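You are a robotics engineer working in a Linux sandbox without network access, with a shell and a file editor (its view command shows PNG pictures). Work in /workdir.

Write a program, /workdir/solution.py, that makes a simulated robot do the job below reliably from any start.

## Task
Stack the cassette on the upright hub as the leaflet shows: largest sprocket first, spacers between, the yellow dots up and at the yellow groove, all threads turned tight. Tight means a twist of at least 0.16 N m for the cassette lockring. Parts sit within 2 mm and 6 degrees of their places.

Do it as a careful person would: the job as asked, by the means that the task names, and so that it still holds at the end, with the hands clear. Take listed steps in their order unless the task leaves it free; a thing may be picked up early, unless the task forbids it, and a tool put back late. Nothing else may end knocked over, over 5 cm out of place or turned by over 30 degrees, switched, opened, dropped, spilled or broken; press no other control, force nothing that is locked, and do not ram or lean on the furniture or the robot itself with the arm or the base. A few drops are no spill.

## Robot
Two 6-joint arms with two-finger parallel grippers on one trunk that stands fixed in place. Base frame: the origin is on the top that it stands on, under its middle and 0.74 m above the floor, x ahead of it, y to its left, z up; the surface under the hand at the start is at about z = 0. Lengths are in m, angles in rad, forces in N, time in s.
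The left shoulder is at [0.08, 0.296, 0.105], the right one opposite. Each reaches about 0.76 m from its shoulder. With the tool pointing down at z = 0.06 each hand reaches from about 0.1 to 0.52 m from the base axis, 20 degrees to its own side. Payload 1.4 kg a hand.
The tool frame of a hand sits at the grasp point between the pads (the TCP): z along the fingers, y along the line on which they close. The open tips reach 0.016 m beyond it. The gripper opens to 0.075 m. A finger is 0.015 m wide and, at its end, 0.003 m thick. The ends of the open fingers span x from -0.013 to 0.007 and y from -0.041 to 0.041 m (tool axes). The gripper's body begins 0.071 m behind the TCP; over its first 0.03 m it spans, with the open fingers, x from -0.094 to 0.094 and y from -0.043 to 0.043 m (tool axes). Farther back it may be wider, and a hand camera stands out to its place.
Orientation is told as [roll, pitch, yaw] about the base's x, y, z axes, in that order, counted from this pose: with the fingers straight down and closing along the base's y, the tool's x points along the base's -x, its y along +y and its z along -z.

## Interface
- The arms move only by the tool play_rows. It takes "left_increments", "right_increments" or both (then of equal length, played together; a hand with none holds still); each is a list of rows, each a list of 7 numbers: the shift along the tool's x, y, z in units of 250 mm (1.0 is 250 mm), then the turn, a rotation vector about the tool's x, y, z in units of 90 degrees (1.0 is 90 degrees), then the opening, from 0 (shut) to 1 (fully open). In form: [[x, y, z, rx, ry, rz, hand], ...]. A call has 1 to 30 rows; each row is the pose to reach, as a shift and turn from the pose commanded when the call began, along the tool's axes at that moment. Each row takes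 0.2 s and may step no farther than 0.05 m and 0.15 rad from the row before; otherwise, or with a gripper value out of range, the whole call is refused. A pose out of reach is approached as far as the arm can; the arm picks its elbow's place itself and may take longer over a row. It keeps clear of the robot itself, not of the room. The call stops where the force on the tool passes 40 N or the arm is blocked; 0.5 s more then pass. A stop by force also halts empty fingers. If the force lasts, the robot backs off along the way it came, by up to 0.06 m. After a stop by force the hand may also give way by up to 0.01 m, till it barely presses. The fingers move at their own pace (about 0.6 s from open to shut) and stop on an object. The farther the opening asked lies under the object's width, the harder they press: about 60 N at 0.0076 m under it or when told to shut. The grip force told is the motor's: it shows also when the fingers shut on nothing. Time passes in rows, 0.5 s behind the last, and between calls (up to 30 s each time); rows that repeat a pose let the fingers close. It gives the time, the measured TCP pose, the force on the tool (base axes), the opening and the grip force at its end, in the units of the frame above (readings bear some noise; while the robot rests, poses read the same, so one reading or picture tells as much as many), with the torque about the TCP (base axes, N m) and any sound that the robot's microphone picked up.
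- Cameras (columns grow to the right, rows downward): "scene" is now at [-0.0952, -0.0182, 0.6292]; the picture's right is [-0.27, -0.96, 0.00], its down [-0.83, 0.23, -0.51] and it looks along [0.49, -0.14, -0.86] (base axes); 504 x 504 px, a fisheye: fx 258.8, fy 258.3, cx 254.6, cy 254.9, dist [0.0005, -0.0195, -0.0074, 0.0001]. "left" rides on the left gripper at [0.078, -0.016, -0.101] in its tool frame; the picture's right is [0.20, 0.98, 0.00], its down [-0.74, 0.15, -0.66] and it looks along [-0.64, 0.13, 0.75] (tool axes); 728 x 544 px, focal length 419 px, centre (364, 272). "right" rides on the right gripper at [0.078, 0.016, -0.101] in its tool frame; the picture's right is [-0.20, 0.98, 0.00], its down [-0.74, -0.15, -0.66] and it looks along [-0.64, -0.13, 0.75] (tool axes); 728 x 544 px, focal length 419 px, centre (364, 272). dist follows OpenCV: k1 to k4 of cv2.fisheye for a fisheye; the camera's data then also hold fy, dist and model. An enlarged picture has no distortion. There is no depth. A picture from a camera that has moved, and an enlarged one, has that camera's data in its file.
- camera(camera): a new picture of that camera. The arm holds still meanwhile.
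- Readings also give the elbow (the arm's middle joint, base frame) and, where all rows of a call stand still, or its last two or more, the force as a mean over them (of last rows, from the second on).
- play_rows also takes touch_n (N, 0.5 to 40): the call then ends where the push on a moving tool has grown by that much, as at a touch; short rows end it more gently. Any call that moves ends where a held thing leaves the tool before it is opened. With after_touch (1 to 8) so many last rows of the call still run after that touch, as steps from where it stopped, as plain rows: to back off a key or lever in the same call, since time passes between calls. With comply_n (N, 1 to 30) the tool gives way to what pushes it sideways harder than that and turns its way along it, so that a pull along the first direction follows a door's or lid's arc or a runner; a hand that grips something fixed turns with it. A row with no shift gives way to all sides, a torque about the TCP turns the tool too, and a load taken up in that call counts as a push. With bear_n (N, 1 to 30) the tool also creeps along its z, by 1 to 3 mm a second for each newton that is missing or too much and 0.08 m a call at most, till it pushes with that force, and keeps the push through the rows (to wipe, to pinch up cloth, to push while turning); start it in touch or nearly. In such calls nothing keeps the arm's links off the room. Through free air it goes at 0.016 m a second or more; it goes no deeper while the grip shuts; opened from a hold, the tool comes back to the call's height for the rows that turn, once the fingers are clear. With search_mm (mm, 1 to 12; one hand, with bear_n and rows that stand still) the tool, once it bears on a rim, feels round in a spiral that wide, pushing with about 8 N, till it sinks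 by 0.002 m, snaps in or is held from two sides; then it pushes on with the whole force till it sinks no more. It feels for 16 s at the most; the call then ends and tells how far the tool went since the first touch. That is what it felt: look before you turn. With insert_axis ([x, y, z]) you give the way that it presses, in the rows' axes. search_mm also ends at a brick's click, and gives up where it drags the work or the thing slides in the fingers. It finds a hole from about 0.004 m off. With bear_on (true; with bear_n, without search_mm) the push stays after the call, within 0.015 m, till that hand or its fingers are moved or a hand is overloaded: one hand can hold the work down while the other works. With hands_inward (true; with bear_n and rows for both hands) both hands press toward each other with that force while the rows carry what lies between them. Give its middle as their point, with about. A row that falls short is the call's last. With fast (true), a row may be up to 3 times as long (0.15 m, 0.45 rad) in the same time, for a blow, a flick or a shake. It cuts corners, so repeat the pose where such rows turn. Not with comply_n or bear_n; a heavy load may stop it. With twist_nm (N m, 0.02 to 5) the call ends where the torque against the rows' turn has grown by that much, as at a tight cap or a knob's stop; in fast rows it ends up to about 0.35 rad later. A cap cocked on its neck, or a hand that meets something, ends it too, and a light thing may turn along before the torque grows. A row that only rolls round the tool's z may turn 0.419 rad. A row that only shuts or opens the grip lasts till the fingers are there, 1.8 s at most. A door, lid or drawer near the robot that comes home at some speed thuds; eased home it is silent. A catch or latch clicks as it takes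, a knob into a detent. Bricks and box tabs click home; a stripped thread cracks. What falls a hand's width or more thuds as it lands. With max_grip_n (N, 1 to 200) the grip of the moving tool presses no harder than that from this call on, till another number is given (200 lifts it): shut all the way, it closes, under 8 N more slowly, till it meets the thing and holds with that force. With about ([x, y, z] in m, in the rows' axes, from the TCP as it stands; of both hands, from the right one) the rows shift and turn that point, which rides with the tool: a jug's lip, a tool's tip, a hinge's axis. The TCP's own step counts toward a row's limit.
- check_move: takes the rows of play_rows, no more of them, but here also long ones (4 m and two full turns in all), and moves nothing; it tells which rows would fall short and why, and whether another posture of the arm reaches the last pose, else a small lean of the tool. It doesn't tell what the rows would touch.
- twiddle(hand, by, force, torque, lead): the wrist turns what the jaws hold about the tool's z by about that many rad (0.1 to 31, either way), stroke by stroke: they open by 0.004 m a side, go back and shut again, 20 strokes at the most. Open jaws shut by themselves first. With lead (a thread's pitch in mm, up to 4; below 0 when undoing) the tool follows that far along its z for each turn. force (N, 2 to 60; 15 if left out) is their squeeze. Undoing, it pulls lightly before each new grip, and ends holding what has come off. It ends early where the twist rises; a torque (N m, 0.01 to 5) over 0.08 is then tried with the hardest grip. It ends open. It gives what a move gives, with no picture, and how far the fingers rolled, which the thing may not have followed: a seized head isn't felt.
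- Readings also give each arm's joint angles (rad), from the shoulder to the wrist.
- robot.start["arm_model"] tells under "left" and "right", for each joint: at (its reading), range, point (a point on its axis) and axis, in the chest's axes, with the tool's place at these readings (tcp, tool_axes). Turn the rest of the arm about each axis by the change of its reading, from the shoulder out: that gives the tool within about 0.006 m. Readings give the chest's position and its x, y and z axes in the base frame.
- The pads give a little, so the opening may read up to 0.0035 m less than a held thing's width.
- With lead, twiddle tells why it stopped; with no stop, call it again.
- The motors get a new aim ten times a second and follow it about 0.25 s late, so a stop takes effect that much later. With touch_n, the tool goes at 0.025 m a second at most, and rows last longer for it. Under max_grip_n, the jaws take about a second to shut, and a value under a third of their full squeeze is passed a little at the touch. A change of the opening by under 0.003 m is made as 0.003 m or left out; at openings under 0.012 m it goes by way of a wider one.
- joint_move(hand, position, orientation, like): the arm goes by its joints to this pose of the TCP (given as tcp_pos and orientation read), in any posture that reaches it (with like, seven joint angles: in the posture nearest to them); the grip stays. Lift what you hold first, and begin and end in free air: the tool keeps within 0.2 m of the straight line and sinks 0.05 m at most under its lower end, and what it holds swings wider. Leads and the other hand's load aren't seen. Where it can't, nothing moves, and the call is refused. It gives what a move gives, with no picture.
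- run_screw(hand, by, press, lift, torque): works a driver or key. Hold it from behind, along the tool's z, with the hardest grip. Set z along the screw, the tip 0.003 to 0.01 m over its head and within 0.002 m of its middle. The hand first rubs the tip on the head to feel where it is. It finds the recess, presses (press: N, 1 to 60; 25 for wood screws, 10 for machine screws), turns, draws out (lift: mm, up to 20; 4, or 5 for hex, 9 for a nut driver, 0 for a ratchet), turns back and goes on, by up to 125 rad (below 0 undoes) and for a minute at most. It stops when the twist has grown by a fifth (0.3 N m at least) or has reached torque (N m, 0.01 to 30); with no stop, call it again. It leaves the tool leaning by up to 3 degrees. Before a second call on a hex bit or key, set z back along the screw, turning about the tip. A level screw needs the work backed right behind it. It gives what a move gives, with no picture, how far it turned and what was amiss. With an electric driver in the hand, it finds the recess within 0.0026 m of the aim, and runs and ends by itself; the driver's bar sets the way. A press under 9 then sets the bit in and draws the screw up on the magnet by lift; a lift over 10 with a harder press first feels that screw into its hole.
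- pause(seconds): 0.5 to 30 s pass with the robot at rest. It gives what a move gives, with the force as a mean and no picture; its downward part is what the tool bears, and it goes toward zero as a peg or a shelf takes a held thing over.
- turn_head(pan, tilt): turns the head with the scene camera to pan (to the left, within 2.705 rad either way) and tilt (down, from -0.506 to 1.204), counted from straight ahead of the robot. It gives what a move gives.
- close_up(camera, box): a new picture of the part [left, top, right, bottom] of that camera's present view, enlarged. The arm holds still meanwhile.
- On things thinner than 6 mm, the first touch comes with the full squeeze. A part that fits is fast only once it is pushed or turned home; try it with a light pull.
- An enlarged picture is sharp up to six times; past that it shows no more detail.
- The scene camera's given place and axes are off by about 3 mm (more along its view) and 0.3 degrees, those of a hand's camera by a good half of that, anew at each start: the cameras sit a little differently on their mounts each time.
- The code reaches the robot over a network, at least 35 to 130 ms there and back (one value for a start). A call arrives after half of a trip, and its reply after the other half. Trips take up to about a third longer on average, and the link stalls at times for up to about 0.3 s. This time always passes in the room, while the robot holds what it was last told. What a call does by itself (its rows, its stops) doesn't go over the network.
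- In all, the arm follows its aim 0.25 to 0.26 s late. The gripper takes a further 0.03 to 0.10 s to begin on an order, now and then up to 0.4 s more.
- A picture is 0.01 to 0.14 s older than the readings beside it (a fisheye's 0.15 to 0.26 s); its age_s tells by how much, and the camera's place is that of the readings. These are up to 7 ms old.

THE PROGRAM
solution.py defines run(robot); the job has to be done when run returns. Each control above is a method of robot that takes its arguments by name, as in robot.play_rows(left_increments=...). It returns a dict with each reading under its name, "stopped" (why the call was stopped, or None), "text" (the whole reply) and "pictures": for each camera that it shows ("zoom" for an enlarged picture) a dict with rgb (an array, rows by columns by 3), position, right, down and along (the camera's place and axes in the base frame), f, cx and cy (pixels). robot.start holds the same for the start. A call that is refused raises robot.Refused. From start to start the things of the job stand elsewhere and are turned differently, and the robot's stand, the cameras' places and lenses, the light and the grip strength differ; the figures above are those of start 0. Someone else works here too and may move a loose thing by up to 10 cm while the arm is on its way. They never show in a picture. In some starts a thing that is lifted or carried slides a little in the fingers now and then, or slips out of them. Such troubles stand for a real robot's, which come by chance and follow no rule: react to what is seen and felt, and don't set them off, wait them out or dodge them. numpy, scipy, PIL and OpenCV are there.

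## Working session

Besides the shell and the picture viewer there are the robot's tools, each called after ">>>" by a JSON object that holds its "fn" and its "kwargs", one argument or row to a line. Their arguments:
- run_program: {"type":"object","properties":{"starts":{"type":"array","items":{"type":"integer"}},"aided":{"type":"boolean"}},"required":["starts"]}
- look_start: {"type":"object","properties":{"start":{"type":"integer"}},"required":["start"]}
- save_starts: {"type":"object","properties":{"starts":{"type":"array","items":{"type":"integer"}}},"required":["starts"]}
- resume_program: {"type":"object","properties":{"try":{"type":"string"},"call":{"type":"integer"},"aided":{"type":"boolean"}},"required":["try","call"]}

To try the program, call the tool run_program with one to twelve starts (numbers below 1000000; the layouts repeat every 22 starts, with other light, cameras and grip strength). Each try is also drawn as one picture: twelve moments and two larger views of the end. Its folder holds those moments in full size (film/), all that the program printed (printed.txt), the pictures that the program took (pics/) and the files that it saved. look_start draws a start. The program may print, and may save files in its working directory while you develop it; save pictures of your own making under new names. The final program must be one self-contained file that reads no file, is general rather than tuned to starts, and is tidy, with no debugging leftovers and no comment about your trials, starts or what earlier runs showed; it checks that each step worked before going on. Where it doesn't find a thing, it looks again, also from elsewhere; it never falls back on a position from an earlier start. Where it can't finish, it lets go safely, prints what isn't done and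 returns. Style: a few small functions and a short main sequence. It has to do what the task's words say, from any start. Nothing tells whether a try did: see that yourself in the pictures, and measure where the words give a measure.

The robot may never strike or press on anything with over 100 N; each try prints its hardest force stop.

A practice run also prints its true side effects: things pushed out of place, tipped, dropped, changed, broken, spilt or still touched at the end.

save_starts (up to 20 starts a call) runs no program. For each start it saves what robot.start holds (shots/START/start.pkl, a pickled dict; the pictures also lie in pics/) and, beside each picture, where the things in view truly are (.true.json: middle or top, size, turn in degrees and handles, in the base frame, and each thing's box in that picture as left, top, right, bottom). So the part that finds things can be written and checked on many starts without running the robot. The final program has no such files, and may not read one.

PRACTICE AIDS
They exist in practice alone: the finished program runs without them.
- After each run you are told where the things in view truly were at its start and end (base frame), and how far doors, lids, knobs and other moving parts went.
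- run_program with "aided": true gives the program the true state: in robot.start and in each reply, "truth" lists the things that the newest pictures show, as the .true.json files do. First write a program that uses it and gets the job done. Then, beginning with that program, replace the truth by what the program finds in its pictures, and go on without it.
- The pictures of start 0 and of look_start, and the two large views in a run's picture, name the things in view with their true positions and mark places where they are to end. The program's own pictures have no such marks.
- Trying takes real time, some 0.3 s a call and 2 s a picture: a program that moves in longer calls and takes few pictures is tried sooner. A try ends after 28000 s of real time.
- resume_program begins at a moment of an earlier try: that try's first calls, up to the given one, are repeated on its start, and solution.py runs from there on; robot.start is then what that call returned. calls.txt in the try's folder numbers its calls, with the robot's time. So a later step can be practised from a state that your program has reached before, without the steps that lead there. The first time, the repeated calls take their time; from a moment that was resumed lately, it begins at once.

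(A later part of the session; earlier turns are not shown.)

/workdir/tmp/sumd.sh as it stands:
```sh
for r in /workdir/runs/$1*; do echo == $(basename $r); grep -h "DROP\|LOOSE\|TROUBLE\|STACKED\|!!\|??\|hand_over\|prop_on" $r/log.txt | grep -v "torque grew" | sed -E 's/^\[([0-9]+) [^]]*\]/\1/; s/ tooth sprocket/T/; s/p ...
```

```bash
cd /workdir; for s in 524 527 528 529 531 532 533 534 535; do bash tmp/sumd.sh 082_start$s 110 | awk '!seen[substr($0,5)]++' | head -24; done
```

```text
== 082_start524
42 DROP the lockring row 4 of 20 [ 293.8 -579.7  112.3] [-9.1  3.4 73.3]
65 LOOSE loos (([ 297., -573.,   33.]), 42) dot True ([0.297, -0.575, 0.025], 42)
72 STACKED (ready) the lockring
86 DROP the 14T row 3 of 12 [ 245.6 -326.9  122.9] [   6.5   -3.8 -168.8]
109 LOOSE loos (([ 245., -326.,   14.]), 1) dot True ([0.243, -0.324, 0.013], 0)
134 STACKED the 14T [ 0.  -0.  -0.5] [ 0.3  0.7 -0. ]
143 DROP the 12T row 5 of 13 [ 255.2 -380.5  110.3] [ 10.8 -14.  172.9]
166 LOOSE loos (([ 263., -389.,   15.]), 4) dot True ([0.252, -0.377, 0.029], 3)
197 STACKED the 12T [0.1 0.2 0.2] [ 0.2 -0.5 -0.4]
205 DROP the 11T row 2 of 13 [ 228.7 -497.4   84.2] [  -8.7    3.2 -178.1]
228 LOOSE loos (([ 228., -496.,   13.]), 179) dot False ([0.225, -0.493, 0.014], 0)
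235   ?? trouble ('the right hand touches something',) ['settle', 'catch_rim', 'fetch_flat', 'pick_up']
300 LOOSE loos (([ 228., -496.,   13.]), 179) dot False ([0.226, -0.493, 0.014], 0)
336 LOOSE loos (([ 228., -496.,   13.]), 1) dot True ([0.226, -0.493, 0.014], 0)
362 STACKED the 11T [ 0.1  0.2 -0.1] [ 0.5  0.8 -0.4]
== 082_start527
40 DROP the lockring row 4 of 19 [ 323.2 -436.1   90.5] [ 1.   2.4 73.4]
63 LOOSE loos (([ 321., -432.,   26.]), 17) dot True ([0.321, -0.433, 0.022], 22)
71 STACKED (ready) the lockring
89 DROP the 14T row 2 of 11 [ 232.3 -237.9  113.3] [  10.4    5.9 -175.2]
112 LOOSE loos (([ 233., -236.,   21.]), 16) dot True ([0.233, -0.237, 0.021], 16)
145 STACKED the 14T [ 0.   0.1 -0.4] [ 0.   0.3 -0.5]
154 DROP the 12T row 0 of 15 [ 221.7 -321.9   54.6] [  -1.6    0.5 -165.8]
177 LOOSE loos (([ 223., -322.,   24.]), 24) dot True ([0.222, -0.323, 0.024], 24)
208 STACKED the 12T [0.  0.1 0.1] [ 0.3 -0.8 -0.3]
217 DROP the 11T row 4 of 15 [ 301.8 -324.4  117.5] [  -1.4   -2.4 -164.1]
218   !! play_rows None ['heard: thud']
240 LOOSE loos (([ 302., -341.,   24.]), 152) dot False ([0.302, -0.343, 0.025], 28)
268 STACKED the 11T [-0.  -0.1 -0.4] [-0.6  0.3  0.3]
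== 082_start528
40 DROP the lockring row 3 of 18 [ 298.8 -298.    99.5] [ 2.3  3.7 68.1]
63 LOOSE loos (([ 298., -296.,   20.]), 1) dot True ([0.295, -0.293, 0.017], 0)
70 STACKED (ready) the lockring
84 DROP the 14T row 2 of 12 [322.5 -53.  108.5] [ -5.6  -3.6 172. ]
108 LOOSE loos (([321., -54.,  14.]), 2) dot True ([0.318, -0.051, 0.013], 0)
115   ?? trouble ('the fingers have missed the 14T',) ['catch_rim', 'fetch_flat', 'pick_up']
144 LOOSE loos (([305., -34.,   9.]), 15) dot True ([0.301, -0.03, 0.009], 15)
180 STACKED the 14T [-0.   0.1 -0.1] [-0.1  0.5  0.2]
189 DROP the 12T row 2 of 10 [ 303.2 -125.1  106.6] [  1.1  -0.1 176.5]
190   !! play_rows None ['heard: thud']
213 LOOSE loos (([ 304., -127.,   13.]), 0) dot True ([0.301, -0.124, 0.013], 0)
223   ?? trouble ('the left hand touches something',) ['settle', 'catch_rim', 'fetch_flat', 'pick_up']
253 LOOSE loos (([ 306., -127.,   13.]), 0) dot True ([0.303, -0.123, 0.013], 0)
261   ?? trouble ('the fingers have missed the 12T',) ['catch_rim', 'fetch_flat', 'pick_up']
290 LOOSE loos (([ 302., -127.,   13.]), 0) dot True ([0.299, -0.124, 0.013], 0)
298   !!  row 1 (left hand): the held thing left the tool
298   ?? trouble ('the left arm was held up',) ['follow', 'catch_rim', 'fetch_flat', 'pick_up']
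327 LOOSE loos (([ 298., -130.,   13.]), 0) dot True ([0.295, -0.127, 0.013], 0)
359 STACKED the 12T [ 0.  -0.1  0.7] [ 0.3 -0.7 -0.2]
369 DROP the 11T row 3 of 11 [ 323.  -191.   125.8] [  3.    1.6 176.9]
392 LOOSE loos (([ 321., -191.,   26.]), 31) dot True ([0.319, -0.188, 0.024], 25)
435 STACKED the 11T [ 0.  -0.1 -0.8] [ 0.8 -0.8 -0.4]
== 082_start529
43 DROP the lockring row 1 of 19 [ 237.3 -589.4   62.3] [ 0.8  0.8 46.3]
66 LOOSE loos (([ 239., -584.,   27.]), 19) dot True ([0.24, -0.58, 0.021], 18)
77 STACKED (ready) the lockring
92 DROP the 14T row 5 of 14 [ 290.  -334.   128.4] [ -5.9  -6.5 175.6]
93   !! play_rows None ['heard: thud']
115 LOOSE loos (([ 291., -334.,   31.]), 1) dot True ([0.292, -0.328, 0.03], 0)
150 STACKED the 14T [ 0.1  0.2 -0.4] [ 0.3  0.5 -0.6]
161 DROP the 12T row 5 of 12 [ 257.6 -364.6  226.3] [-13.6   7.2 167.6]
162   !! play_rows None ['heard: thud']
184 LOOSE loos (([ 255., -376.,   26.]), 29) dot True ([0.256, -0.37, 0.025], 29)
210 STACKED the 12T [-0.  -0.1 -0.1] [ 0.2 -0.7 -0.3]
221 DROP the 11T row 0 of 12 [ 211.2 -503.6   53.7] [  -0.9    0.3 -171.4]
244 LOOSE loos (([ 210., -504.,   23.]), 25) dot True ([0.211, -0.497, 0.024], 25)
272 STACKED the 11T [ 0.   0.1 -0.7] [-0.2 -0.8 -0.1]
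== 082_start531
38 DROP the 14T row 2 of 9 [ 245.4 -152.7  126.9] [ -4.4   5.3 179.3]
39   !! play_rows None ['heard: thud']
62 LOOSE loos (([ 235., -127.,   31.]), 24) dot True ([0.242, -0.129, 0.013], 24)
83   ?? trouble ('the right hand touches something',) ['settle', 'grip_edges', 'fetch_flat', 'pick_up']
84   !!  row 2 (right hand): the held thing left the tool
84   ?? trouble ('the right arm was held up',) ['follow', 'grip_edges', 'fetch_flat', 'pick_up']
113 LOOSE loos (([ 235., -129.,   31.]), 25) dot True ([0.242, -0.131, 0.014], 25)
180 STACKED the 14T [-0.  -0.2 -0.8] [-0.1  0.8 -0.1]
189 DROP the 12T row 3 of 13 [ 284.5 -200.3  131.6] [  10.    -0.6 -178.4]
190   !! play_rows None ['heard: thud']
212 LOOSE loos (([ 283., -202.,   23.]), 23) dot True ([0.28, -0.201, 0.023], 22)
233   ?? trouble ('the 12T does not go on the hub',) ['put_on_by_edge', 'put_on', 'stack', 'run']
256 STACKED the 12T [-0.  -0.3 -0.2] [-0.   0.   0.1]
276 DROP the 11T row 1 of 12 [ 250.4 -339.3   66.2] [  3.5   0.8 178.2]
299 LOOSE loos (([ 249., -341.,   23.]), 157) dot False ([0.245, -0.338, 0.024], 24)
335 STACKED the 11T [ 0.   0.  -1.3] [ 1.3 -0.5  0.3]
346 DROP the lockring row 3 of 22 [ 272.  -401.2   82.6] [ 1.1  2.  40.9]
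369 LOOSE loos (([ 270., -400.,   21.]), 2) dot True ([0.266, -0.398, 0.017], 0)
375   ?? trouble ('the right hand touches something',) ['settle', 'grip_edges', 'fetch_flat', 'pick_up']
401 STACKED (ready) the lockring
== 082_start532
42 DROP the 14T row 5 of 11 [ 278.1 -374.   158.6] [-17.1   8.4 168.4]
43   !! play_rows None ['heard: thud']
65 LOOSE loos (([ 284., -372.,   25.]), 23) dot True ([0.281, -0.37, 0.025], 23)
91 STACKED the 14T [-0.  -0.1 -0.6] [0.3 0.5 0.1]
103 DROP the 12T row 5 of 13 [ 259.5 -369.   121.2] [  -9.1    2.6 -176.8]
126 LOOSE loos (([ 256., -366.,   28.]), 34) dot True ([0.254, -0.365, 0.025], 28)
155 STACKED the 12T [-0.1 -0.2  0.1] [ 0.3 -0.6  0.1]
164 DROP the 11T row 5 of 15 [ 245.6 -449.7  171.8] [ -7.5   4.6 168.5]
165   !! play_rows None ['heard: thud']
187 LOOSE loos (([ 238., -439.,   40.]), 23) dot True ([0.243, -0.448, 0.024], 26)
215 STACKED the 11T [-0.  -0.1 -0.9] [ 0.1 -1.   0.6]
229 DROP the lockring row 4 of 19 [ 274.6 -555.8   91.2] [ 1.2  2.6 69.7]
261 LOOSE loos (([ 515., -188.,   23.]), 48) dot True ([0.275, -0.555, 0.026], 45)
261   ?? trouble ('no hand can pick up the lockring',) ['plan_edge_grip', 'hover_over', 'fetch_flat', 'pick_up
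301 LOOSE loos (([ 568., -172.,   10.]), 5) dot True ([0.275, -0.555, 0.026], 45)
341 LOOSE loos (([ 533., -179.,   17.]), 28) dot True ([0.275, -0.555, 0.026], 45)
380 LOOSE loos (([ 532., -180.,   18.]), 29) dot True ([0.275, -0.555, 0.026], 45)
419 LOOSE loos (([ 530., -180.,   19.]), 32) dot True ([0.275, -0.555, 0.026], 45)
459 LOOSE loos (([ 529., -178.,   18.]), 32) dot True ([0.275, -0.555, 0.026], 45)
499 LOOSE loos (([ 536., -174.,   16.]), 24) dot True ([0.275, -0.555, 0.026], 45)
538 LOOSE loos (([ 527., -194.,   19.]), 34) dot True ([0.275, -0.555, 0.026], 45)
577 LOOSE loos (([ 530., -181.,   19.]), 32) dot True ([0.275, -0.555, 0.026], 45)
617 LOOSE loos (([ 536., -177.,   17.]), 26) dot True ([0.275, -0.555, 0.026], 45)
== 082_start533
40 DROP the lockring row 4 of 18 [ 296.9 -426.9   95.5] [ 0.9  1.9 77. ]
73 LOOSE loos (([ 502., -176.,   18.]), 29) dot True ([0.297, -0.418, 0.017], 0)
73   ?? trouble ('no hand can pick up the lockring',) ['plan_edge_grip', 'hover_over', 'fetch_flat', 'pick_up'
112 LOOSE loos (([ 498., -178.,   19.]), 33) dot True ([0.297, -0.418, 0.017], 0)
112   ?? trouble ('no hand can pick up the lockring',) ['plan_edge_grip', 'hover_over', 'fetch_flat', 'pick_up
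151 LOOSE loos (([ 491., -176.,   22.]), 46) dot True ([0.297, -0.418, 0.017], 0)
190 LOOSE loos (([ 495., -184.,   22.]), 43) dot True ([0.297, -0.418, 0.017], 0)
229 LOOSE loos (([ 358., -273.,   24.]), 12) dot True ([0.297, -0.418, 0.017], 0)
231   ?? trouble ('the lockring is not seen in its place',) ['spot_flat', 'hover_over', 'fetch_flat', 'pick_up
270 LOOSE loos (([ 490., -180.,   23.]), 49) dot True ([0.297, -0.418, 0.017], 0)
309 LOOSE loos (([ 497., -185.,   21.]), 40) dot True ([0.297, -0.418, 0.017], 0)
349 LOOSE loos (([ 496., -173.,   20.]), 38) dot True ([0.297, -0.418, 0.017], 0)
388 LOOSE loos (([ 359., -274.,   23.]), 9) dot True ([0.297, -0.418, 0.017], 0)
429 LOOSE loos (([ 507., -183.,   17.]), 27) dot True ([0.297, -0.418, 0.017], 0)
429 TROUBLE Trouble('no hand can pick up the lockring') [('fetch', 8), ('fetch', 1876), ('pick_up', 1872), ('f
446 DROP the 14T row 1 of 17 [ 196.1 -185.2   66.1] [  -2.5    8.6 -169.2]
470 LOOSE loos (([ 191., -182.,   27.]), 27) dot True ([0.199, -0.183, 0.015], 28)
502 STACKED the 14T [ 0.   0.1 -0.7] [ 0.  -0.  -0.2]
511 DROP the 12T row 2 of 13 [ 211.9 -276.6  109.3] [  -8.1   -2.2 -172.1]
534 LOOSE loos (([ 213., -276.,   21.]), 17) dot True ([0.215, -0.275, 0.021], 17)
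562 STACKED the 12T [ 0.   0.1 -0.3] [ 0.4 -1.2 -0.3]
== 082_start534
40 DROP the lockring row 0 of 20 [ 274.5 -526.6   59.3] [-0.1  0.4 29.7]
73 LOOSE loos (([ 571., -119.,   19.]), 32) dot True ([0.271, -0.528, 0.025], 42)
73   ?? trouble ('no hand can pick up the lockring',) ['plan_edge_grip', 'hover_over', 'fetch_flat', 'pick_up'
102 LOOSE loos (([ 272., -519.,   33.]), 41) dot True ([0.271, -0.528, 0.025], 42)
111 STACKED (ready) the lockring
125 DROP the 14T row 4 of 10 [ 274.8 -194.3  197.1] [  19.1    2.  -166.6]
126   !! play_rows None ['heard: thud']
148 LOOSE loos (([ 276., -196.,    8.]), 13) dot True ([0.27, -0.201, 0.008], 13)
183 STACKED the 14T [ 0.  -0.  -0.4] [-0.1  0.8 -0.1]
191 DROP the 12T row 3 of 14 [ 320.1 -311.6  142.7] [-10.7   5.  177.9]
214 LOOSE loos (([ 317., -311.,   22.]), 161) dot False ([0.31, -0.316, 0.022], 19)
219   ?? trouble ('the right hand touches something',) ['settle', 'grip_edges', 'fetch_flat', 'pick_up']
236   ?? trouble ('the fingers have missed the 12T',) ['grip_edges', 'fetch_flat', 'pick_up']
265 LOOSE loos (([ 317., -311.,   22.]), 161) dot False ([0.311, -0.316, 0.022], 19)
476 LOOSE loos (([ 317., -311.,   21.]), 162) dot False ([0.311, -0.316, 0.022], 19)
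529 LOOSE loos (([ 318., -311.,   21.]), 161) dot False ([0.311, -0.316, 0.021], 19)
580 LOOSE loos (([ 318., -311.,   21.]), 162) dot False ([0.311, -0.316, 0.021], 19)
633 LOOSE loos (([ 318., -311.,   22.]), 161) dot False ([0.312, -0.316, 0.021], 19)
662 TROUBLE RuntimeError('time') [('stack', 1923), ('fetch', 8), ('fetch', 1876), ('start_over', 1841), ('surv
== 082_start535
41 DROP the lockring row 1 of 19 [ 208.1 -571.    64.1] [-0.2  1.4 47.1]
64 LOOSE loos (([ 213., -565.,   26.]), 18) dot True ([0.208, -0.568, 0.021], 18)
73 STACKED (ready) the lockring
90 DROP the 14T row 2 of 9 [ 219.1 -306.3  119.1] [  -0.2   -3.7 -174.9]
113 LOOSE loos (([ 224., -305.,   22.]), 17) dot True ([0.221, -0.305, 0.021], 17)
140 STACKED the 14T [-0.  -0.   0.3] [0.3 0.1 0.1]
148 DROP the 12T row 1 of 12 [ 208.8 -415.    78.7] [  1.2   5.  178.5]
171 LOOSE loos (([ 209., -415.,   24.]), 24) dot True ([0.205, -0.416, 0.023], 23)
204 STACKED the 12T [-0.  -0.1  1. ] [ 0.6 -1.1 -0.4]
212 DROP the 11T row 1 of 14 [ 206.9 -494.8   75.7] [  -2.    -4.4 -177.4]
235 LOOSE loos (([ 208., -492.,   24.]), 154) dot False ([0.205, -0.493, 0.023], 24)
266 STACKED the 11T [0.  0.  0.3] [ 0.6 -1.1 -0.3]
```

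```bash
cd /workdir; cat src/j_loose.py
```

```text
# ---------------------------------------------------------------- a part that has gone astray

SEARCH_CELL = 0.002
SEARCH_GRID = np.stack(grid(np.arange(0.1, 0.6, 0.09), np.arange(-0.68, 0.56, 0.09), 0), -1)
LOW_TILT, STEEP_TILT = 0.9, 1.3


def resting_poses(part, place, steepest):
    """Ways in which a part may lie or lean there."""
    count = np.arange((30 + 6 * part.teeth) * (steepest / LOW_TILT) ** 4)
    tilts = steepest * (count / len(count)) ** 0.7
    return lifted(pose(place), part.radius * np.sin(tilts)) @ twist(np.c_[0 * polar(1, tilts), polar(tilts, 2.4 * count)])


def beside_stack(bench, view, part, points):
    """Which points the stacked sprockets don't hide, whose teeth would pass for those of the part."""
    base, sight = bench.parts[0], points - view.place[:3, 3]
    way = (lifted(bench.hub, base.seat) - view.place)[:3, 3]
    return (norm(sight * way[2] / sight[..., 2:] - way, axis=-1) > base.radius + 0.004) | (part is base)


def ripples(bench, view, part, points):
    """The fine pattern of the part's tint at the points, with weak and strong contrast made alike."""
    spots = view.pixels(points)
    shade = sample(view.tint(part.outline[0][0]), spots)[..., 0]
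    ripple = shade - ndimage.gaussian_filter(shade, 2)
    return view.shows(spots) * beside_stack(bench, view, part, points) * ripple / (ndimage.gaussian_filter(abs(ripple), 2) + 0.015)


def likely_poses(bench, view, part, place, steepest):
    """For each way of resting: how well the picture near the place shows the part's ring and teeth, and in which pose."""
    ahead, span = place + part.radius / 2 * Z - view.place[:3, 3], np.arange(-64, 64) * SEARCH_CELL
    distance, ahead, across = norm(ahead), unit(ahead), unit(np.cross(ahead, X))
    screen = pose(view.place[:3, 3], np.c_[across, np.cross(ahead, across), ahead])
    shifts, around = np.stack(np.meshgrid(span, span, 0, indexing="ij"), -1)[:, :, 0], np.arange(0, 2 * np.pi, 0.001 / part.radius)
    spectrum, near = fft.fft2(ripples(bench, view, part, apply(screen, shifts + distance * Z))), abs(shifts).max(-1) < 0.05

    def match(T, radius, waves):
        ring, pattern = apply(T, polar(radius, around)), np.zeros(near.shape, np.complex64)
        cells = np.rint(ring[:, :2] / ring[:, 2:] * distance / SEARCH_CELL).astype(int)
        np.add.at(pattern, tuple(cells.T % len(span)), np.exp(-1j * waves * (around - np.pi / 2)))
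        return fft.ifft2(spectrum * fft.fft2(pattern).conj()) * near

    poses = inv(screen) @ resting_poses(part, place, steepest)
    for T in poses[abs(poses[:, 2, 2]) > 0.3]:
        rim = match(T, 0.96 * part.radius - 0.0005, part.teeth)
        score = abs(rim) + 0.7 * match(T, part.radius - 0.0058, 0).real if part.teeth else rim.real
        cell = best(score)
        aside = twist(np.r_[0 * Z, np.cross(Z, shifts[cell]) / distance])
        yield score[cell], screen @ aside @ T @ turn(Z, np.angle(rim[cell]) / max(part.teeth, 1))


def head_views(bench):
    for middle in np.stack(grid((0.145, 0.325, 0.505), np.arange(-0.635, 0.56, 0.18), 0), -1):
        yield bench.look(middle, 0.34), SEARCH_GRID[norm(SEARCH_GRID - middle, axis=1) < 0.09]


def hand_view(arm, middle, toward, reach):
    """A view and the places in it within reach of the middle, unless the hand can't get there."""
    with contextlib.suppress(Trouble):
        arm.other.park()
        arm.travel(arm.vantage(middle, toward, 0.2 + 0.6 * reach), FULL_OPENING)
        view, places = arm.look(), SEARCH_GRID[norm((SEARCH_GRID - middle)[:, :2], axis=1) < reach]
        yield view, places[view.shows(view.pixels(places))]


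def hidden_views(bench):
    """Of the places that rack and hub hide from the head."""
    middles = (bench.rack @ pose(0.13 * X))[:3, 3], bench.hub[:3, 3] * (1.4, 1.4, 0)
    for arm, middle in itertools.product(bench.arms, middles):
        yield from hand_view(arm, middle, direction(arm, middle, 0, 1.3) + RANDOM.normal(0, 0.15, 3), 0.25)


def sighting(bench, part, views, steepest, least_share):
    """The pose in which the part's rim fits one of the views best, leaving out the places where parts belong; or None."""
    homes = [bench.board @ other.peg for other in bench.parts[bench.parts.index(part):] if other.peg is not None]
    homes += [bench.slot(part)] if part in bench.racked else []
    homes = np.array(homes + [lifted(bench.hub, other.seat) for other in bench.parts])[:, :3, 3]

    def astray(view, T):
        return norm(np.cross(homes - T[:3, 3], unit(view.place[:3, 3] - T[:3, 3])), axis=1).min() > 0.012

    found = [(score, T, view) for view, places in views for place in places
             for score, T in likely_poses(bench, view, part, place, steepest) if astray(view, T)]
    found = sorted(found, key=lambda candidate: -candidate[0])[:12]
    fits = [(view.find(part.outline, part.outline, T, 0.004, [0.006] * 3 + [0.08, 0.08, 0.02]), view) for _, T, view in found]
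    fits = [(fit, view) for fit, view in fits if fit.share > least_share and astray(view, fit.place)]
    if not fits:
        return None
    fit, view = max(fits, key=lambda candidate: candidate[0].share)
    T = by_face(view, part, fit.place) if part.teeth else fit.place
    on_board = (abs(inv(bench.board) @ T)[:2, 3] < BOARD_HALF).all()
    least = part.radius * norm(T[:2, 2]) + 0.001 + 0.007 * part.threaded + RACK_FLOOR * on_board
    return view.at_height(T, least) if T[2, 3] < least + 0.008 else T


def find_loose(bench, part):
    """The pose of a part that lies anywhere but in its place, or None."""
    for views in [head_views] + [hidden_views] * part.taken:
        T = sighting(bench, part, views(bench), LOW_TILT, 0.5 if part.teeth else 0.7)
        if T is not None:
            return T
    return None


def find_leaning(bench, part):
    """A part that leans steeply shows poorly, so the hands look round the place that it came from, from many sides."""
    home = bench.slot((bench.racked or [part])[0]) @ pose(-0.03 * Z) if part.peg is None else bench.board @ part.peg
    for arm in np.repeat(RANDOM.permutation(bench.arms), 4):
        toward = bench.rack[:3, :3] @ polar(1, RANDOM.uniform(-1.6, 1.6)) + RANDOM.uniform(0.7, 2) * Z
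        T = sighting(bench, part, hand_view(arm, home[:3, 3], toward, 0.13), STEEP_TILT, 0.39 if part.teeth else 0.6)
        if T is not None:
            return T
    return None


def plan_free_pinch(bench, arms, part):
    """An arm and a pinch anywhere round a sprocket that leans steeply, high up if it can be; or None."""
    grips = turn(Z, (0, np.pi))[:, None, None, None] @ pinches(part)
    tools, value = part.loose @ grips, []
    for arm in arms:
        room = least_room(arm, [tools, part.loose @ drawn_back(part, grips), lifted(tools, 0.03)], PINCH_OPENING, part.name)
        value.append(worth(room) + 0.05 * (tools @ pose(0.016 * Z))[..., 2, 3] - 0.003 * SKEWS[:, None, None] ** 2)
    chosen = best(np.array(value))
    return (arms[chosen[0]], grips[chosen[1:]]) if np.max(value) > 0 else None


def fetch_leaning(bench, part):
    arm, grip = plan_free_pinch(bench, bench.arms, part)
    arm.other.park()
    face = part.loose[:3, 2] * np.sign(part.loose[2, 2])
    with contextlib.suppress(Trouble):
        arm.travel(arm.vantage(part.loose[:3, 3], face, 0.1 + 1.6 * part.radius, 0.4, part.loose @ grip), FULL_OPENING)
        part.loose = spot_flat(arm, part, part.loose, 0.025)
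    plan = plan_free_pinch(bench, [arm], part)
    if not plan:
        raise Trouble(f"no hand can pinch {part.name}")
    pinch(arm, part, part.loose, plan[1])
    lift_out(arm, part, plan[1])


def catch_rim(arm, part, T):
    """Grips with the fingertips pressed on the bench, and softly, since a hard grip would ride over the rim."""
    arm.move(lifted(T, 0.008), 0.01)
    arm.settle(lifted(T, 0.008))
    arm.move(lifted(arm.aim, -0.012), 0.005, rest=1)
    arm.follow([arm.aim] * 6, 0, max_grip_n=25)
    if not part.fits(arm.width):
        raise Trouble(f"the fingers have missed {part.name}")


def prop_on_rack(bench, arm, part, place, grip):
    """A grip on the very rim doesn't last, but it serves to lay a large sprocket with one side on the rack."""
    ends = moved(place, RANDOM.uniform(-0.3, 0.3, (20000, 3)) * (1, 1, 0))
    discs = carried(ends, np.array([(0, 0, 0, part.radius)]))
    on_edge = abs(Solid(bench.rack, [*RACK_HALF, 1]).gap(discs) + 0.024) < 0.004
    ends, on_rails = ends[on_edge], Solid(bench.rack, [*RAILS_HALF, 1]).gap(discs[on_edge]) < 0
    ways = lifted(place + np.multiply.outer(np.arange(5) / 4, ends - place), 0.044)
    rooms = [solid.gap(carried(ways, part.balls())) for name, solid in bench.obstacles() if name != part.name]
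    room = np.minimum(np.min(rooms, (0, 1)), least_room(arm, ways @ grip, part.span + 0.01, part.name))
    chosen = np.argmax(np.minimum(room, 0.004) - 0.01 * norm((ends - place)[:, :3, 3], axis=1))
    down = lifted(ends[chosen], max((0.032 if on_rails[chosen] else 0.016) - place[2, 3], 0))
    catch_rim(arm, part, place @ grip)
    arm.follow(np.array([lifted(place, 0.02), ways[0, 0], *line(*ways[::4, chosen], 0.045), down, down]) @ grip)
    let_go(arm, 0.02)


def offer(bench, giver):
    """Holds the part out and has the other hand look at it; gives its pose and the grip for that hand."""
    part, taker = giver.part, giver.other
    for _ in range(4):
        taker.park()
        place, grip = plan_hand_over(bench, giver)
        giver.travel(place @ giver.hold)
        toward = free_face(giver.hold) * place[:3, 2] - 0.5 * (place @ grip)[:3, 2]
        taker.travel(taker.vantage(place[:3, 3], toward, 0.1 + 1.6 * part.radius, 0.3, place @ grip), FULL_OPENING)
        seen = spot_flat(taker, part, giver.held, 0.025)
        turned = pose(axes=(inv(seen) @ giver.held)[:3, :3])
        if norm(untwist(turned)) < 0.2:
            return seen, grip
        giver.hold = turned @ giver.hold
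    raise Trouble(f"the dot of {part.name} is not found")


def hand_over(bench, giver):
    part, taker = giver.part, giver.other
    seen, grip = offer(bench, giver)
    if is_pinch(grip):
        pinch(taker, part, seen, grip)
    else:
        taker.travel(seen @ clear_of(part, grip), part.span + 0.008)
        seen = spot_flat(taker, part, seen, 0.012)
        approach(taker, part, seen, grip)
        grip_edges(taker, part, seen @ grip)
    taker.take(part, grip, giver.way_back[::-1] @ grip)
    away, giver.part = giver.held @ clear_of(part, giver.hold), None
    giver.relax()
    giver.grip(min(giver.width + PINCH_OPENING, FULL_OPENING))
    with contextlib.suppress(Trouble):
        giver.move(away, 0.008)
        giver.park()
```

```bash
cd /workdir; cat src/f_bench.py src/g_plan.py src/k_job.py
```

```text
class Bench:
    """Where the things are and how far the work has got."""

    def __init__(self, robot):
        self.robot = robot
        self.hub = self.rack = self.board = self.clutter = self.picture = None
        self.parts = cassette()
        self.racked, self.stacked = [part for part in self.parts if part.peg is None], []
        self.arms = left, right = Arm(robot, "left", self.obstacles), Arm(robot, "right", self.obstacles)
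        left.other, right.other = right, left

    def slot(self, part):
        """The pose that a sprocket has in the rack with its dot at the top."""
        place = [(3 - TEETH.index(part.teeth)) * SLOT_PITCH, 0, RACK_FLOOR + part.radius - 0.0003]
        return self.rack @ pose(place) @ turn(Y, -np.pi / 2)

    def note_racked(self, part, T):
        """Takes the rack's place and a sprocket's roll from that sprocket's pose."""
        part.rolled = -np.arctan2(T[2, 1], T[2, 0])
        self.rack = turn(Z, np.arctan2(-T[1, 2], -T[0, 2]))
        self.rack = moved(self.rack, T[:3, 3] - self.slot(part)[:3, 3])

    def things(self):
        solids = [("hub", post(self.hub[:3, 3], 0.0175, 0, HUB_HEIGHT)),
                  ("flange", post(self.hub[:3, 3], 0.035, 0, HUB_HEIGHT + SHOULDER - 0.006)),
                  ("foot", Solid(lifted(self.hub, -HUB_HEIGHT), [0.055, 0.055, 0.01])),
                  ("rack", Solid(self.rack, [*RACK_HALF, 0.028])), ("board", Solid(self.board, [*BOARD_HALF, 0.03]))]
        solids += [(part.name, part.disc(self.slot(part))) for part in self.racked]
        solids += [(part.name, part.disc(part.loose)) for part in self.parts if part.loose is not None]
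        return solids + [("hub", part.disc(lifted(self.hub, part.seat))) for part in self.stacked if part.teeth]

    def obstacles(self):
        room = [("room", Solid(pose(place), [9, 9, 9])) for place in (-9 * Z, 9.7 * X, 9.82 * Y)]
        if self.clutter is None:
            return room + [("unknown", Solid(pose(0.63 * X), [0.5, 9, 0.18]))]
        return room + [("clutter", self.clutter)] + self.things()

    def hub_model(self):
        """What shows of the hub, with the topmost sprocket on it."""
        top = [part for part in self.stacked if part.teeth][-1:]
        rims = [placed(beside_hub(part.rim, -part.seat), pose(part.seat * Z))[0] for part in top]
        return hub_model(-self.stacked[-1].seat - SPACER / 2 if top else 0.036) + rims

    def look(self, point=None, size=None):
        """A picture from the head, enlarged to a square of that size round the point."""
        if point is None:
            self.picture = self.robot.camera(camera="scene")["pictures"]["scene"]
            return View(self.picture)
        return View(enlarge(self.robot, "scene", self.picture, camera_pose(self.picture), point, size))

    def find_hub(self, view):
        for spot in yellow_spots(view):
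            close, model = self.look(spot, 0.19), hub_model()
            fit = close.fit(model, close.slide(model, pose(spot) @ turn(Z, np.pi), 0.025), [0.01] * 3 + [0.001] * 3)
            fit = close.fit(model, close.at_height(fit.place, HUB_HEIGHT), [0.01, 0.01, 0.0001, 0.001, 0.001, 0.003])
            if fit.share > 0.55:
                return fit.place
        return None

    def survey(self):
        """Finds hub, rack and board, turning the head if need be."""
        self.arms[0].park()
        self.arms[1].park(OUT_OF_SIGHT)
        for pan in (-0.3, -0.8, 0.2):
            self.robot.turn_head(pan=pan, tilt=1.0)
            self.robot.pause(seconds=0.5)
            view = self.look()
            wood = colours(view, 0.012)["wood"]
            (rack, rack_match), (board, board_match) = find_plank(wood, RACK_HALF, 0.06), find_plank(wood, BOARD_HALF)
            self.hub = self.find_hub(view) if self.hub is None else self.hub
            self.rack, self.board = rack if rack_match > 0.6 else self.rack, board if board_match > 0.6 else self.board
            if not any(thing is None for thing in (self.hub, self.rack, self.board)):
                self.clutter = self.clutter or Clutter(view, [solid for _, solid in self.things()])
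                return
        raise Trouble("hub, rack and board were not all found")


# ---------------------------------------------------------------- choosing grips (tool poses in a part's frame)

ENOUGH_ROOM, LEAST_ROOM, SCANT_ROOM, WORTHLESS = 0.02, 0.005, 0.002, -0.2
PINCH_OPENING = 0.02
FINGER_CORNERS = np.array([(0.007, 0, 0.016), (-0.005, 0, 0.016), (-0.02, 0, 0), (-0.04, 0, -0.025)])
STEP = np.radians(5)
ANGLES, SKEWS, SLOT_LEANS = STEP * np.arange(-26, 27), 3 * STEP * np.arange(-7, 8), (0, 0.12, -0.12)
LEANS, AROUND = np.radians([-25, -20, -15, -10, 7.5, 10, 15, 20, 25, 30, 35, 40, 45]), np.radians(np.arange(-180, 180, 10))
STROKE = np.radians(np.arange(0, 140, 10))
HOVER, HIGH_HOVER = 0.024, 0.04


def least_room(arm, poses, width, *near):
    return np.minimum(arm.room(arm.inverse(np.array(poses)), width, near).min(0), ENOUGH_ROOM)


def worth(room):
    return room + 30 * np.minimum(room - LEAST_ROOM, 0)


def best(values):
    return np.unravel_index(values.argmax(), values.shape)


def pinches(part):
    """Grips on a sprocket's faces, by skew, side and angle: the hand comes from angle, the tips lie skew farther round."""
    skew, side, angle = np.meshgrid(SKEWS, (1, -1), ANGLES, indexing="ij")
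    back, across = polar(1, angle), np.multiply.outer(side, Z)
    axes = np.stack([np.cross(back, across), across, -back], -1)
    depth = min(np.clip(0.3 * part.radius, 0.014, 0.02), part.radius - 0.023)
    return pose(polar(part.radius - depth, angle + skew) + 0.016 * back, axes)


def drawn_back(part, grip, aside=0.0):
    """The pose in which the fingers of a pinch have just left the sprocket, outward or that far aside."""
    way = apply(turn(Z, aside), unit((grip @ pose(0.016 * Z))[..., None, :3, 3] * (1, 1, 0)))[..., 0, :]
    corner = apply(grip, FINGER_CORNERS)
    ahead = (corner * way[..., None, :]).sum(-1)
    inside = np.maximum((part.radius + 0.012) ** 2 - (corner**2).sum(-1) + ahead**2, 0)
    return moved(grip, way * (np.sqrt(inside) - ahead * (inside > 0)).max(-1)[..., None])


def is_pinch(grip):
    return abs(grip[..., 2, 1]) > 0.9


def clear_of(part, grip, height=0.03):
    """The pose from which a grip is begun."""
    return np.where(is_pinch(grip)[..., None, None], drawn_back(part, grip), lifted(grip, -np.sign(grip[..., 2, 2]) * height))


def room_at_hub(bench, arm, part, grips):
    """The large sprockets go on in a pinch that keeps off their bore, the other parts by their edges."""
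    if part.peg is not None:
        return least_room(arm, [lifted(bench.hub, height) @ grips for height in (HOVER + 0.006, part.seat)], part.span + 0.008, "hub")
    low = lifted(bench.hub, part.seat + 0.005)
    poses = [lifted(bench.hub, HIGH_HOVER) @ grips, low @ grips, low @ drawn_back(part, grips)]
    off_bore = norm(apply(grips, FINGER_CORNERS)[..., :2], axis=-1).min(-1) - 0.0185
    return np.where(is_pinch(grips), np.minimum(least_room(arm, poses, 0.006, "hub"), 4 * off_bore), 0)


def out_of_slot(part, lean):
    """The steps, in its slot's axes, by which a sprocket leaves it; leaning it at last lets the wrist reach higher."""
    bottom = -part.radius * X
    heights, leans = np.array([(0, 0.006, 0.012, 0.017, 0.021), (0, 0.15 * lean, 0.4 * lean, 0.7 * lean, lean)])
    return pose(bottom + np.outer(heights, X)) @ turn(Y, leans) @ pose(-bottom)


def room_to_lift(arm, part, slot, grips):
    """For each of the leans; since a leaning sprocket may wedge, that never counts as roomy."""
    rooms = [least_room(arm, [slot @ step @ grips for step in out_of_slot(part, lean)[2::2]], PLATE, part.name) for lean in SLOT_LEANS]
    return np.array([np.minimum(room, LEAST_ROOM) if lean else room for lean, room in zip(SLOT_LEANS, rooms)])


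def pinch_rooms(bench, arm, part):
    """All pinches and the room that they leave in the slot, on the way out and at the hub."""
    grips, slot = pinches(part), bench.slot(part)
    in_slot = least_room(arm, [slot @ grips, slot @ drawn_back(part, grips)], PINCH_OPENING, part.name)
    return grips, in_slot, np.minimum(in_slot, room_to_lift(arm, part, slot, grips).max(0)), room_at_hub(bench, arm, part, grips)


def plan_pinch(bench, part):
    """The next thing to do with a sprocket in the rack: an arm, a pinch in the slot's axes and a turn.

    With no turn the sprocket goes to the hub. Else it has to be turned in its slot first, since no
    hand can both take it out and put it on with the dot at the groove. If no turn helps, it is handed over."""
    rooms = [(arm, *pinch_rooms(bench, arm, part)) for arm in bench.arms]
    rolls = np.subtract.outer(ANGLES, ANGLES) - part.rolled
    effort = np.where(abs(rolls) > STEP / 2, 0.005 + 0.003 * abs(rolls), 0) + 0.003 * SKEWS[:, None, None, None] ** 2
    ways = []
    for arm, grips, _, out, at_hub in rooms:
        value = worth(np.minimum(out[..., :, None], np.maximum(at_hub, SCANT_ROOM)[..., None, :])) + 0.1 * out[..., None] - effort
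        ways.append((value.max(), arm, grips[best(value)[:3]], rolls[best(value)[2:]]))
    value, arm, grip, needed = max(ways, key=lambda way: way[0])
    if value < WORTHLESS:
        raise Trouble(f"no hand can take {part.name} from the rack")
    return (arm, grip, 0) if abs(needed) <= STEP / 2 else plan_roll(part, rooms, needed)


def plan_roll(part, rooms, needed):
    strokes = []
    for (arm, grips, in_slot, _, _), steps in itertools.product(rooms, range(1, int(abs(needed) / STEP) + 2)):
        room = np.lib.stride_tricks.sliding_window_view(in_slot, steps + 1, -1).min(-1)
        angle = min(steps * STEP, abs(needed))
        value = worth(room) - 0.001 * SKEWS[:, None, None] ** 2 + 0.03 * angle / abs(needed)
        skew, side, first = best(value)
        strokes.append((value.max(), arm, grips[skew, side, first + steps * (needed < 0)], np.sign(needed) * angle))
    value, arm, grip, angle = max(strokes, key=lambda stroke: stroke[0])
    if value < WORTHLESS:
        raise Trouble(f"no hand can turn {part.name} in its slot")
    return arm, grip, angle


def edge_grip(angle, lean, below):
    """A grip across a flat part's rim with the fingers' lower corners, which reach that far below its middle."""
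    lean = np.asarray(lean, float)
    inward = np.clip(below / np.tan(2 * lean), 0, 0.004)
    touch = np.stack([np.where(lean > 0, 0.006, -0.004) - below * np.sin(lean) - inward * np.cos(lean), 0 * lean,
                      0.015 - below * np.cos(lean) + inward * np.sin(lean)], -1)
    return turn(Z, angle) @ turn(Y, -lean) @ DOWN @ pose(-touch)


def edge_grips(part):
    """By lean and angle: beside the rib that carries a ring, across two teeth, or from a large sprocket's bore to a tooth."""
    below = 0.0025 if part.seat < -0.006 else 0.002
    if not part.teeth:
        return edge_grip(AROUND[part.threaded | (abs(np.sin(AROUND)) < 0.9)], LEANS[:, None], below)
    tips = polar(part.radius, np.pi / 2 + np.arange(part.teeth) * 2 * np.pi / part.teeth)
    if part.peg is None:
        bore = tips * (1 - part.span / part.radius)
        first, second = np.r_[tips, bore], np.r_[bore, tips]
    else:
        steps = [step for step in range(part.teeth) if abs(step - part.teeth / 2) <= 1]
        first, second = np.tile(tips, (len(steps), 1)), np.concatenate([np.roll(tips, step, 0) for step in steps])
    x, y, _ = (first - second).T
    return pose((first + second) / 2) @ edge_grip(np.arctan2(-x, y), LEANS[:, None], below)


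def free_turn(rooms):
    """From the room at each of the clockwise steps of STROKE: how far the hand can go."""
    return STROKE[np.cumprod(np.array(rooms[1:]) > 0.01, 0).sum(0)]


def lies_flat(part, place):
    """Whether a loose part leaves no room for the fingertips under its rim."""
    return part.loose is not None and not part.threaded and part.radius * norm(place[:2, 2]) < 0.003


def plan_edge_grip(bench, part, place):
    """An arm, its grip on a part that lies at the place, and how far a ring is best turned on the way to the hub.

    A grip that doesn't suit the hub will do if there is no other; the part is handed over then."""
    grips, turns = turn(Y, np.pi * (place[2, 2] < 0)) @ edge_grips(part), turn(Z, [0] if part.teeth else AROUND)
    near = ["board"] if part.loose is None else ["board", "rack", "foot", "room", part.name]
    off_lean = 0.1 * abs(LEANS - 0.7) if lies_flat(part, place) else 0.03 * abs(LEANS - 0.44)
    ways = []
    for arm in bench.arms:
        at_place = least_room(arm, [lifted(place, height) @ grips for height in (0, 0.015, 0.03)], part.span + 0.008, *near)
        at_hub = np.maximum(room_at_hub(bench, arm, part, turns[:, None, None] @ grips), SCANT_ROOM)
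        value = worth(at_place) + worth(at_hub) - 0.8 * np.maximum(at_place, at_hub) + 0.2 * np.minimum(at_place, at_hub)
        value -= 0.001 * sum(norm(arm.inverse(T @ grips)[..., 4:], axis=-1) for T in (place, bench.hub @ turns[:, None, None]))
        value -= off_lean[:, None] + 0.1 * abs(place @ grips)[..., 2, 1]
        if part.threaded:
            value += 0.02 * np.sqrt(free_turn([np.roll(at_hub, k, 0) for k in range(len(STROKE))]))
        elif part.teeth:
            value -= 0.5 * norm((grips @ pose(0.012 * Z))[..., :2, 3], axis=-1) * (part.peg is not None)
        else:
            value -= 0.01 * grips[..., 0, 1] ** 8
        ways.append((value.max(), arm, grips[best(value)[1:]], turns[best(value)[0]]))
    value, arm, grip, turned = max(ways, key=lambda way: way[0])
    if value < WORTHLESS:
        raise Trouble(f"no hand can pick up {part.name}")
    return arm, grip, turned


def free_face(hold):
    """Whether the face of a held part that is open to view is that of the dot (1) or the back (-1)."""
    return -1 if hold[2, 2] < -0.5 else 1


def plan_hand_over(bench, giver):
    """A pose for the held part, and a grip in which the other hand takes it there: one that suits the hub if it can."""
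    part, taker, n = giver.part, giver.other, 20000
    grips = (pinches(part)[3:-3] if part.peg is None else turn(Y, [0, np.pi])[:, None, None] @ edge_grips(part)).reshape(-1, 4, 4)
    at_hub, width = np.maximum(room_at_hub(bench, taker, part, grips), 0), PINCH_OPENING if part.peg is None else part.span + 0.008
    places = pose(RANDOM.uniform((0.2, -0.15, 0.25), (0.45, 0.15, 0.45), (4000, 3)), Rotation.random(4000, RANDOM).as_matrix())
    places = places[least_room(giver, [places @ giver.hold, places @ clear_of(part, giver.hold)], giver.width + 0.01) > 0.015]
    places, chosen = RANDOM.choice(places, n), RANDOM.choice(len(grips), n, p=(at_hub + 0.002) / (at_hub + 0.002).sum())
    room = least_room(taker, [places @ grips[chosen], places @ clear_of(part, grips[chosen])], width, "hand")
    places, chosen, room = (values[np.argsort(-room)[:800]] for values in (places, chosen, room))
    apart = gap_between(*[np.concatenate(arm.balls(arm.inverse(places @ hold), opening, arm.error), -2)
                          for arm, hold, opening in ((giver, giver.hold, giver.width + 0.01), (taker, grips[chosen], width))])
    in_view = free_face(giver.hold) * (places[:, :3, 2] * unit(taker.base + 0.3 * Z - places[:, :3, 3])).sum(1)
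    value = worth(np.minimum(room, apart)) + 0.1 * np.minimum(apart, 0.05) + at_hub[chosen] + 0.03 * np.minimum(in_view, 0.5)
    if value.max() < WORTHLESS:
        raise Trouble(f"the hands can't pass {part.name}")
    return places[value.argmax()], grips[chosen[value.argmax()]]


# ---------------------------------------------------------------- the job

def draw_back(arm):
    """Opens the fingers and takes them out of whatever they are at."""
    arm.part = None
    arm.play([arm.aim] * 2, np.clip(arm.width + 0.012, PINCH_OPENING, FULL_OPENING))
    if not arm.parked():
        arm.play(line(arm.aim, arm.aim @ pose(-0.04 * Z), 0.01))


def start_over(bench, part):
    """Draws the empty hands back, and looks where things are now."""
    for arm in bench.arms:
        draw_back(arm)
    bench.survey()
    part.loose = find_loose(bench, part)
    if part.loose is None and part.taken:
        part.loose = find_leaning(bench, part)


def off_axis(bench, arm):
    return norm((arm.held - bench.hub)[:2, 3])


def lift_off(bench, arm):
    """Takes the held part straight up, if it is at the hub."""
    if off_axis(bench, arm) < 0.03 and height_over(arm, bench.hub) < HOVER:
        arm.move(lifted(arm.aim, HOVER + PUSH - height_over(arm, bench.hub)), 0.005)
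    arm.other.park()


def clear_hands(bench):
    """Parks both arms; one of them may have to wait for the other."""
    with contextlib.suppress(Trouble):
        bench.arms[1].park()
    for arm in bench.arms:
        arm.park()


def pick_up(bench, part):
    if part.peg is None and part.loose is None:
        fetch_racked(bench, part)
    elif part.peg is None and abs(part.loose[2, 2]) < np.cos(0.5) and plan_free_pinch(bench, bench.arms, part):
        fetch_leaning(bench, part)
    else:
        fetch_flat(bench, part)


def fetch(bench, part):
    retry(10 if part.taken else 5, lambda: pick_up(bench, part), lambda: start_over(bench, part))


def holder(bench):
    return next(arm for arm in bench.arms if arm.part)


def ready_holder(bench):
    """The arm that holds the part, once it does so in a grip that suits the hub."""
    for _ in range(4):
        arm = holder(bench)
        if arm.part.dot_known and room_at_hub(bench, arm, arm.part, arm.hold) > 0:
            return arm
        retry(3, lambda: hand_over(bench, arm), lambda: draw_back(arm.other))
    raise Trouble(f"no hand gets a grip on {holder(bench).part.name} that suits the hub")


def put_on(bench, part):
    step = put_on_pinched if part.peg is None else start_thread if part.threaded else put_on_by_edge
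    retry(4 if part.peg is None else 6, lambda: step(bench, ready_holder(bench)), lambda: lift_off(bench, holder(bench)))
    arm = holder(bench)
    if part.threaded:
        return tighten(bench, arm)
    with contextlib.suppress(Trouble):
        (leave_pinched if part.peg is None else leave_edges)(bench, arm)


def is_home(bench, part):
    """Whether the part is in its place; one that was left at the hub and lies nowhere else is rubbed home."""
    at_hub = min(off_axis(bench, arm) for arm in bench.arms) < 0.1
    bench.stacked.append(part)
    for _ in range(4):
        clear_hands(bench)
        if at_hub and is_seated(bench, part):
            return True
        part.loose = find_loose(bench, part)
        if part.loose is not None or part.threaded or not at_hub:
            break
        with contextlib.suppress(Trouble):
            rub_home(bench, part)
    bench.stacked.remove(part)
    return False


def stack(bench, part):
    for _ in range(3):
        with contextlib.suppress(Dropped):
            fetch(bench, part)
            put_on(bench, part)
        if is_home(bench, part):
            return
    raise Trouble(f"{part.name} does not stay in its place on the hub")


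def prepare(bench):
    for arm in bench.arms:
        arm.find_fingers()
        arm.rise()
        arm.find_fingers()
    bench.survey()
    for arm in bench.arms[::-1]:
        arm.other.park()
        arm.find_fingers()
        calibrate(bench, arm)


def put_back(bench, arm):
    lift_off(bench, arm)
    arm.travel(arm.way_back[0] @ arm.hold)
    arm.follow(np.repeat(arm.lag @ arm.way_back @ arm.hold, 2, 0))


def give_up(bench, trouble):
    """Puts back what a hand holds, takes the hands away and tells what is missing."""
    for arm in bench.arms:
        with contextlib.suppress(Trouble, Dropped):
            if arm.part:
                put_back(bench, arm)
        draw_back(arm)
    print(f"Stopped: {trouble}. Not done: {bench.parts[len(bench.stacked)].name} and all that comes after it.")


def run(robot):
    bench = Bench(robot)
    try:
        prepare(bench)
        for part in bench.parts:
            stack(bench, part)
        print("The cassette is stacked and the lockring is tight.")
    except Exception as trouble:
        give_up(bench, trouble)
```

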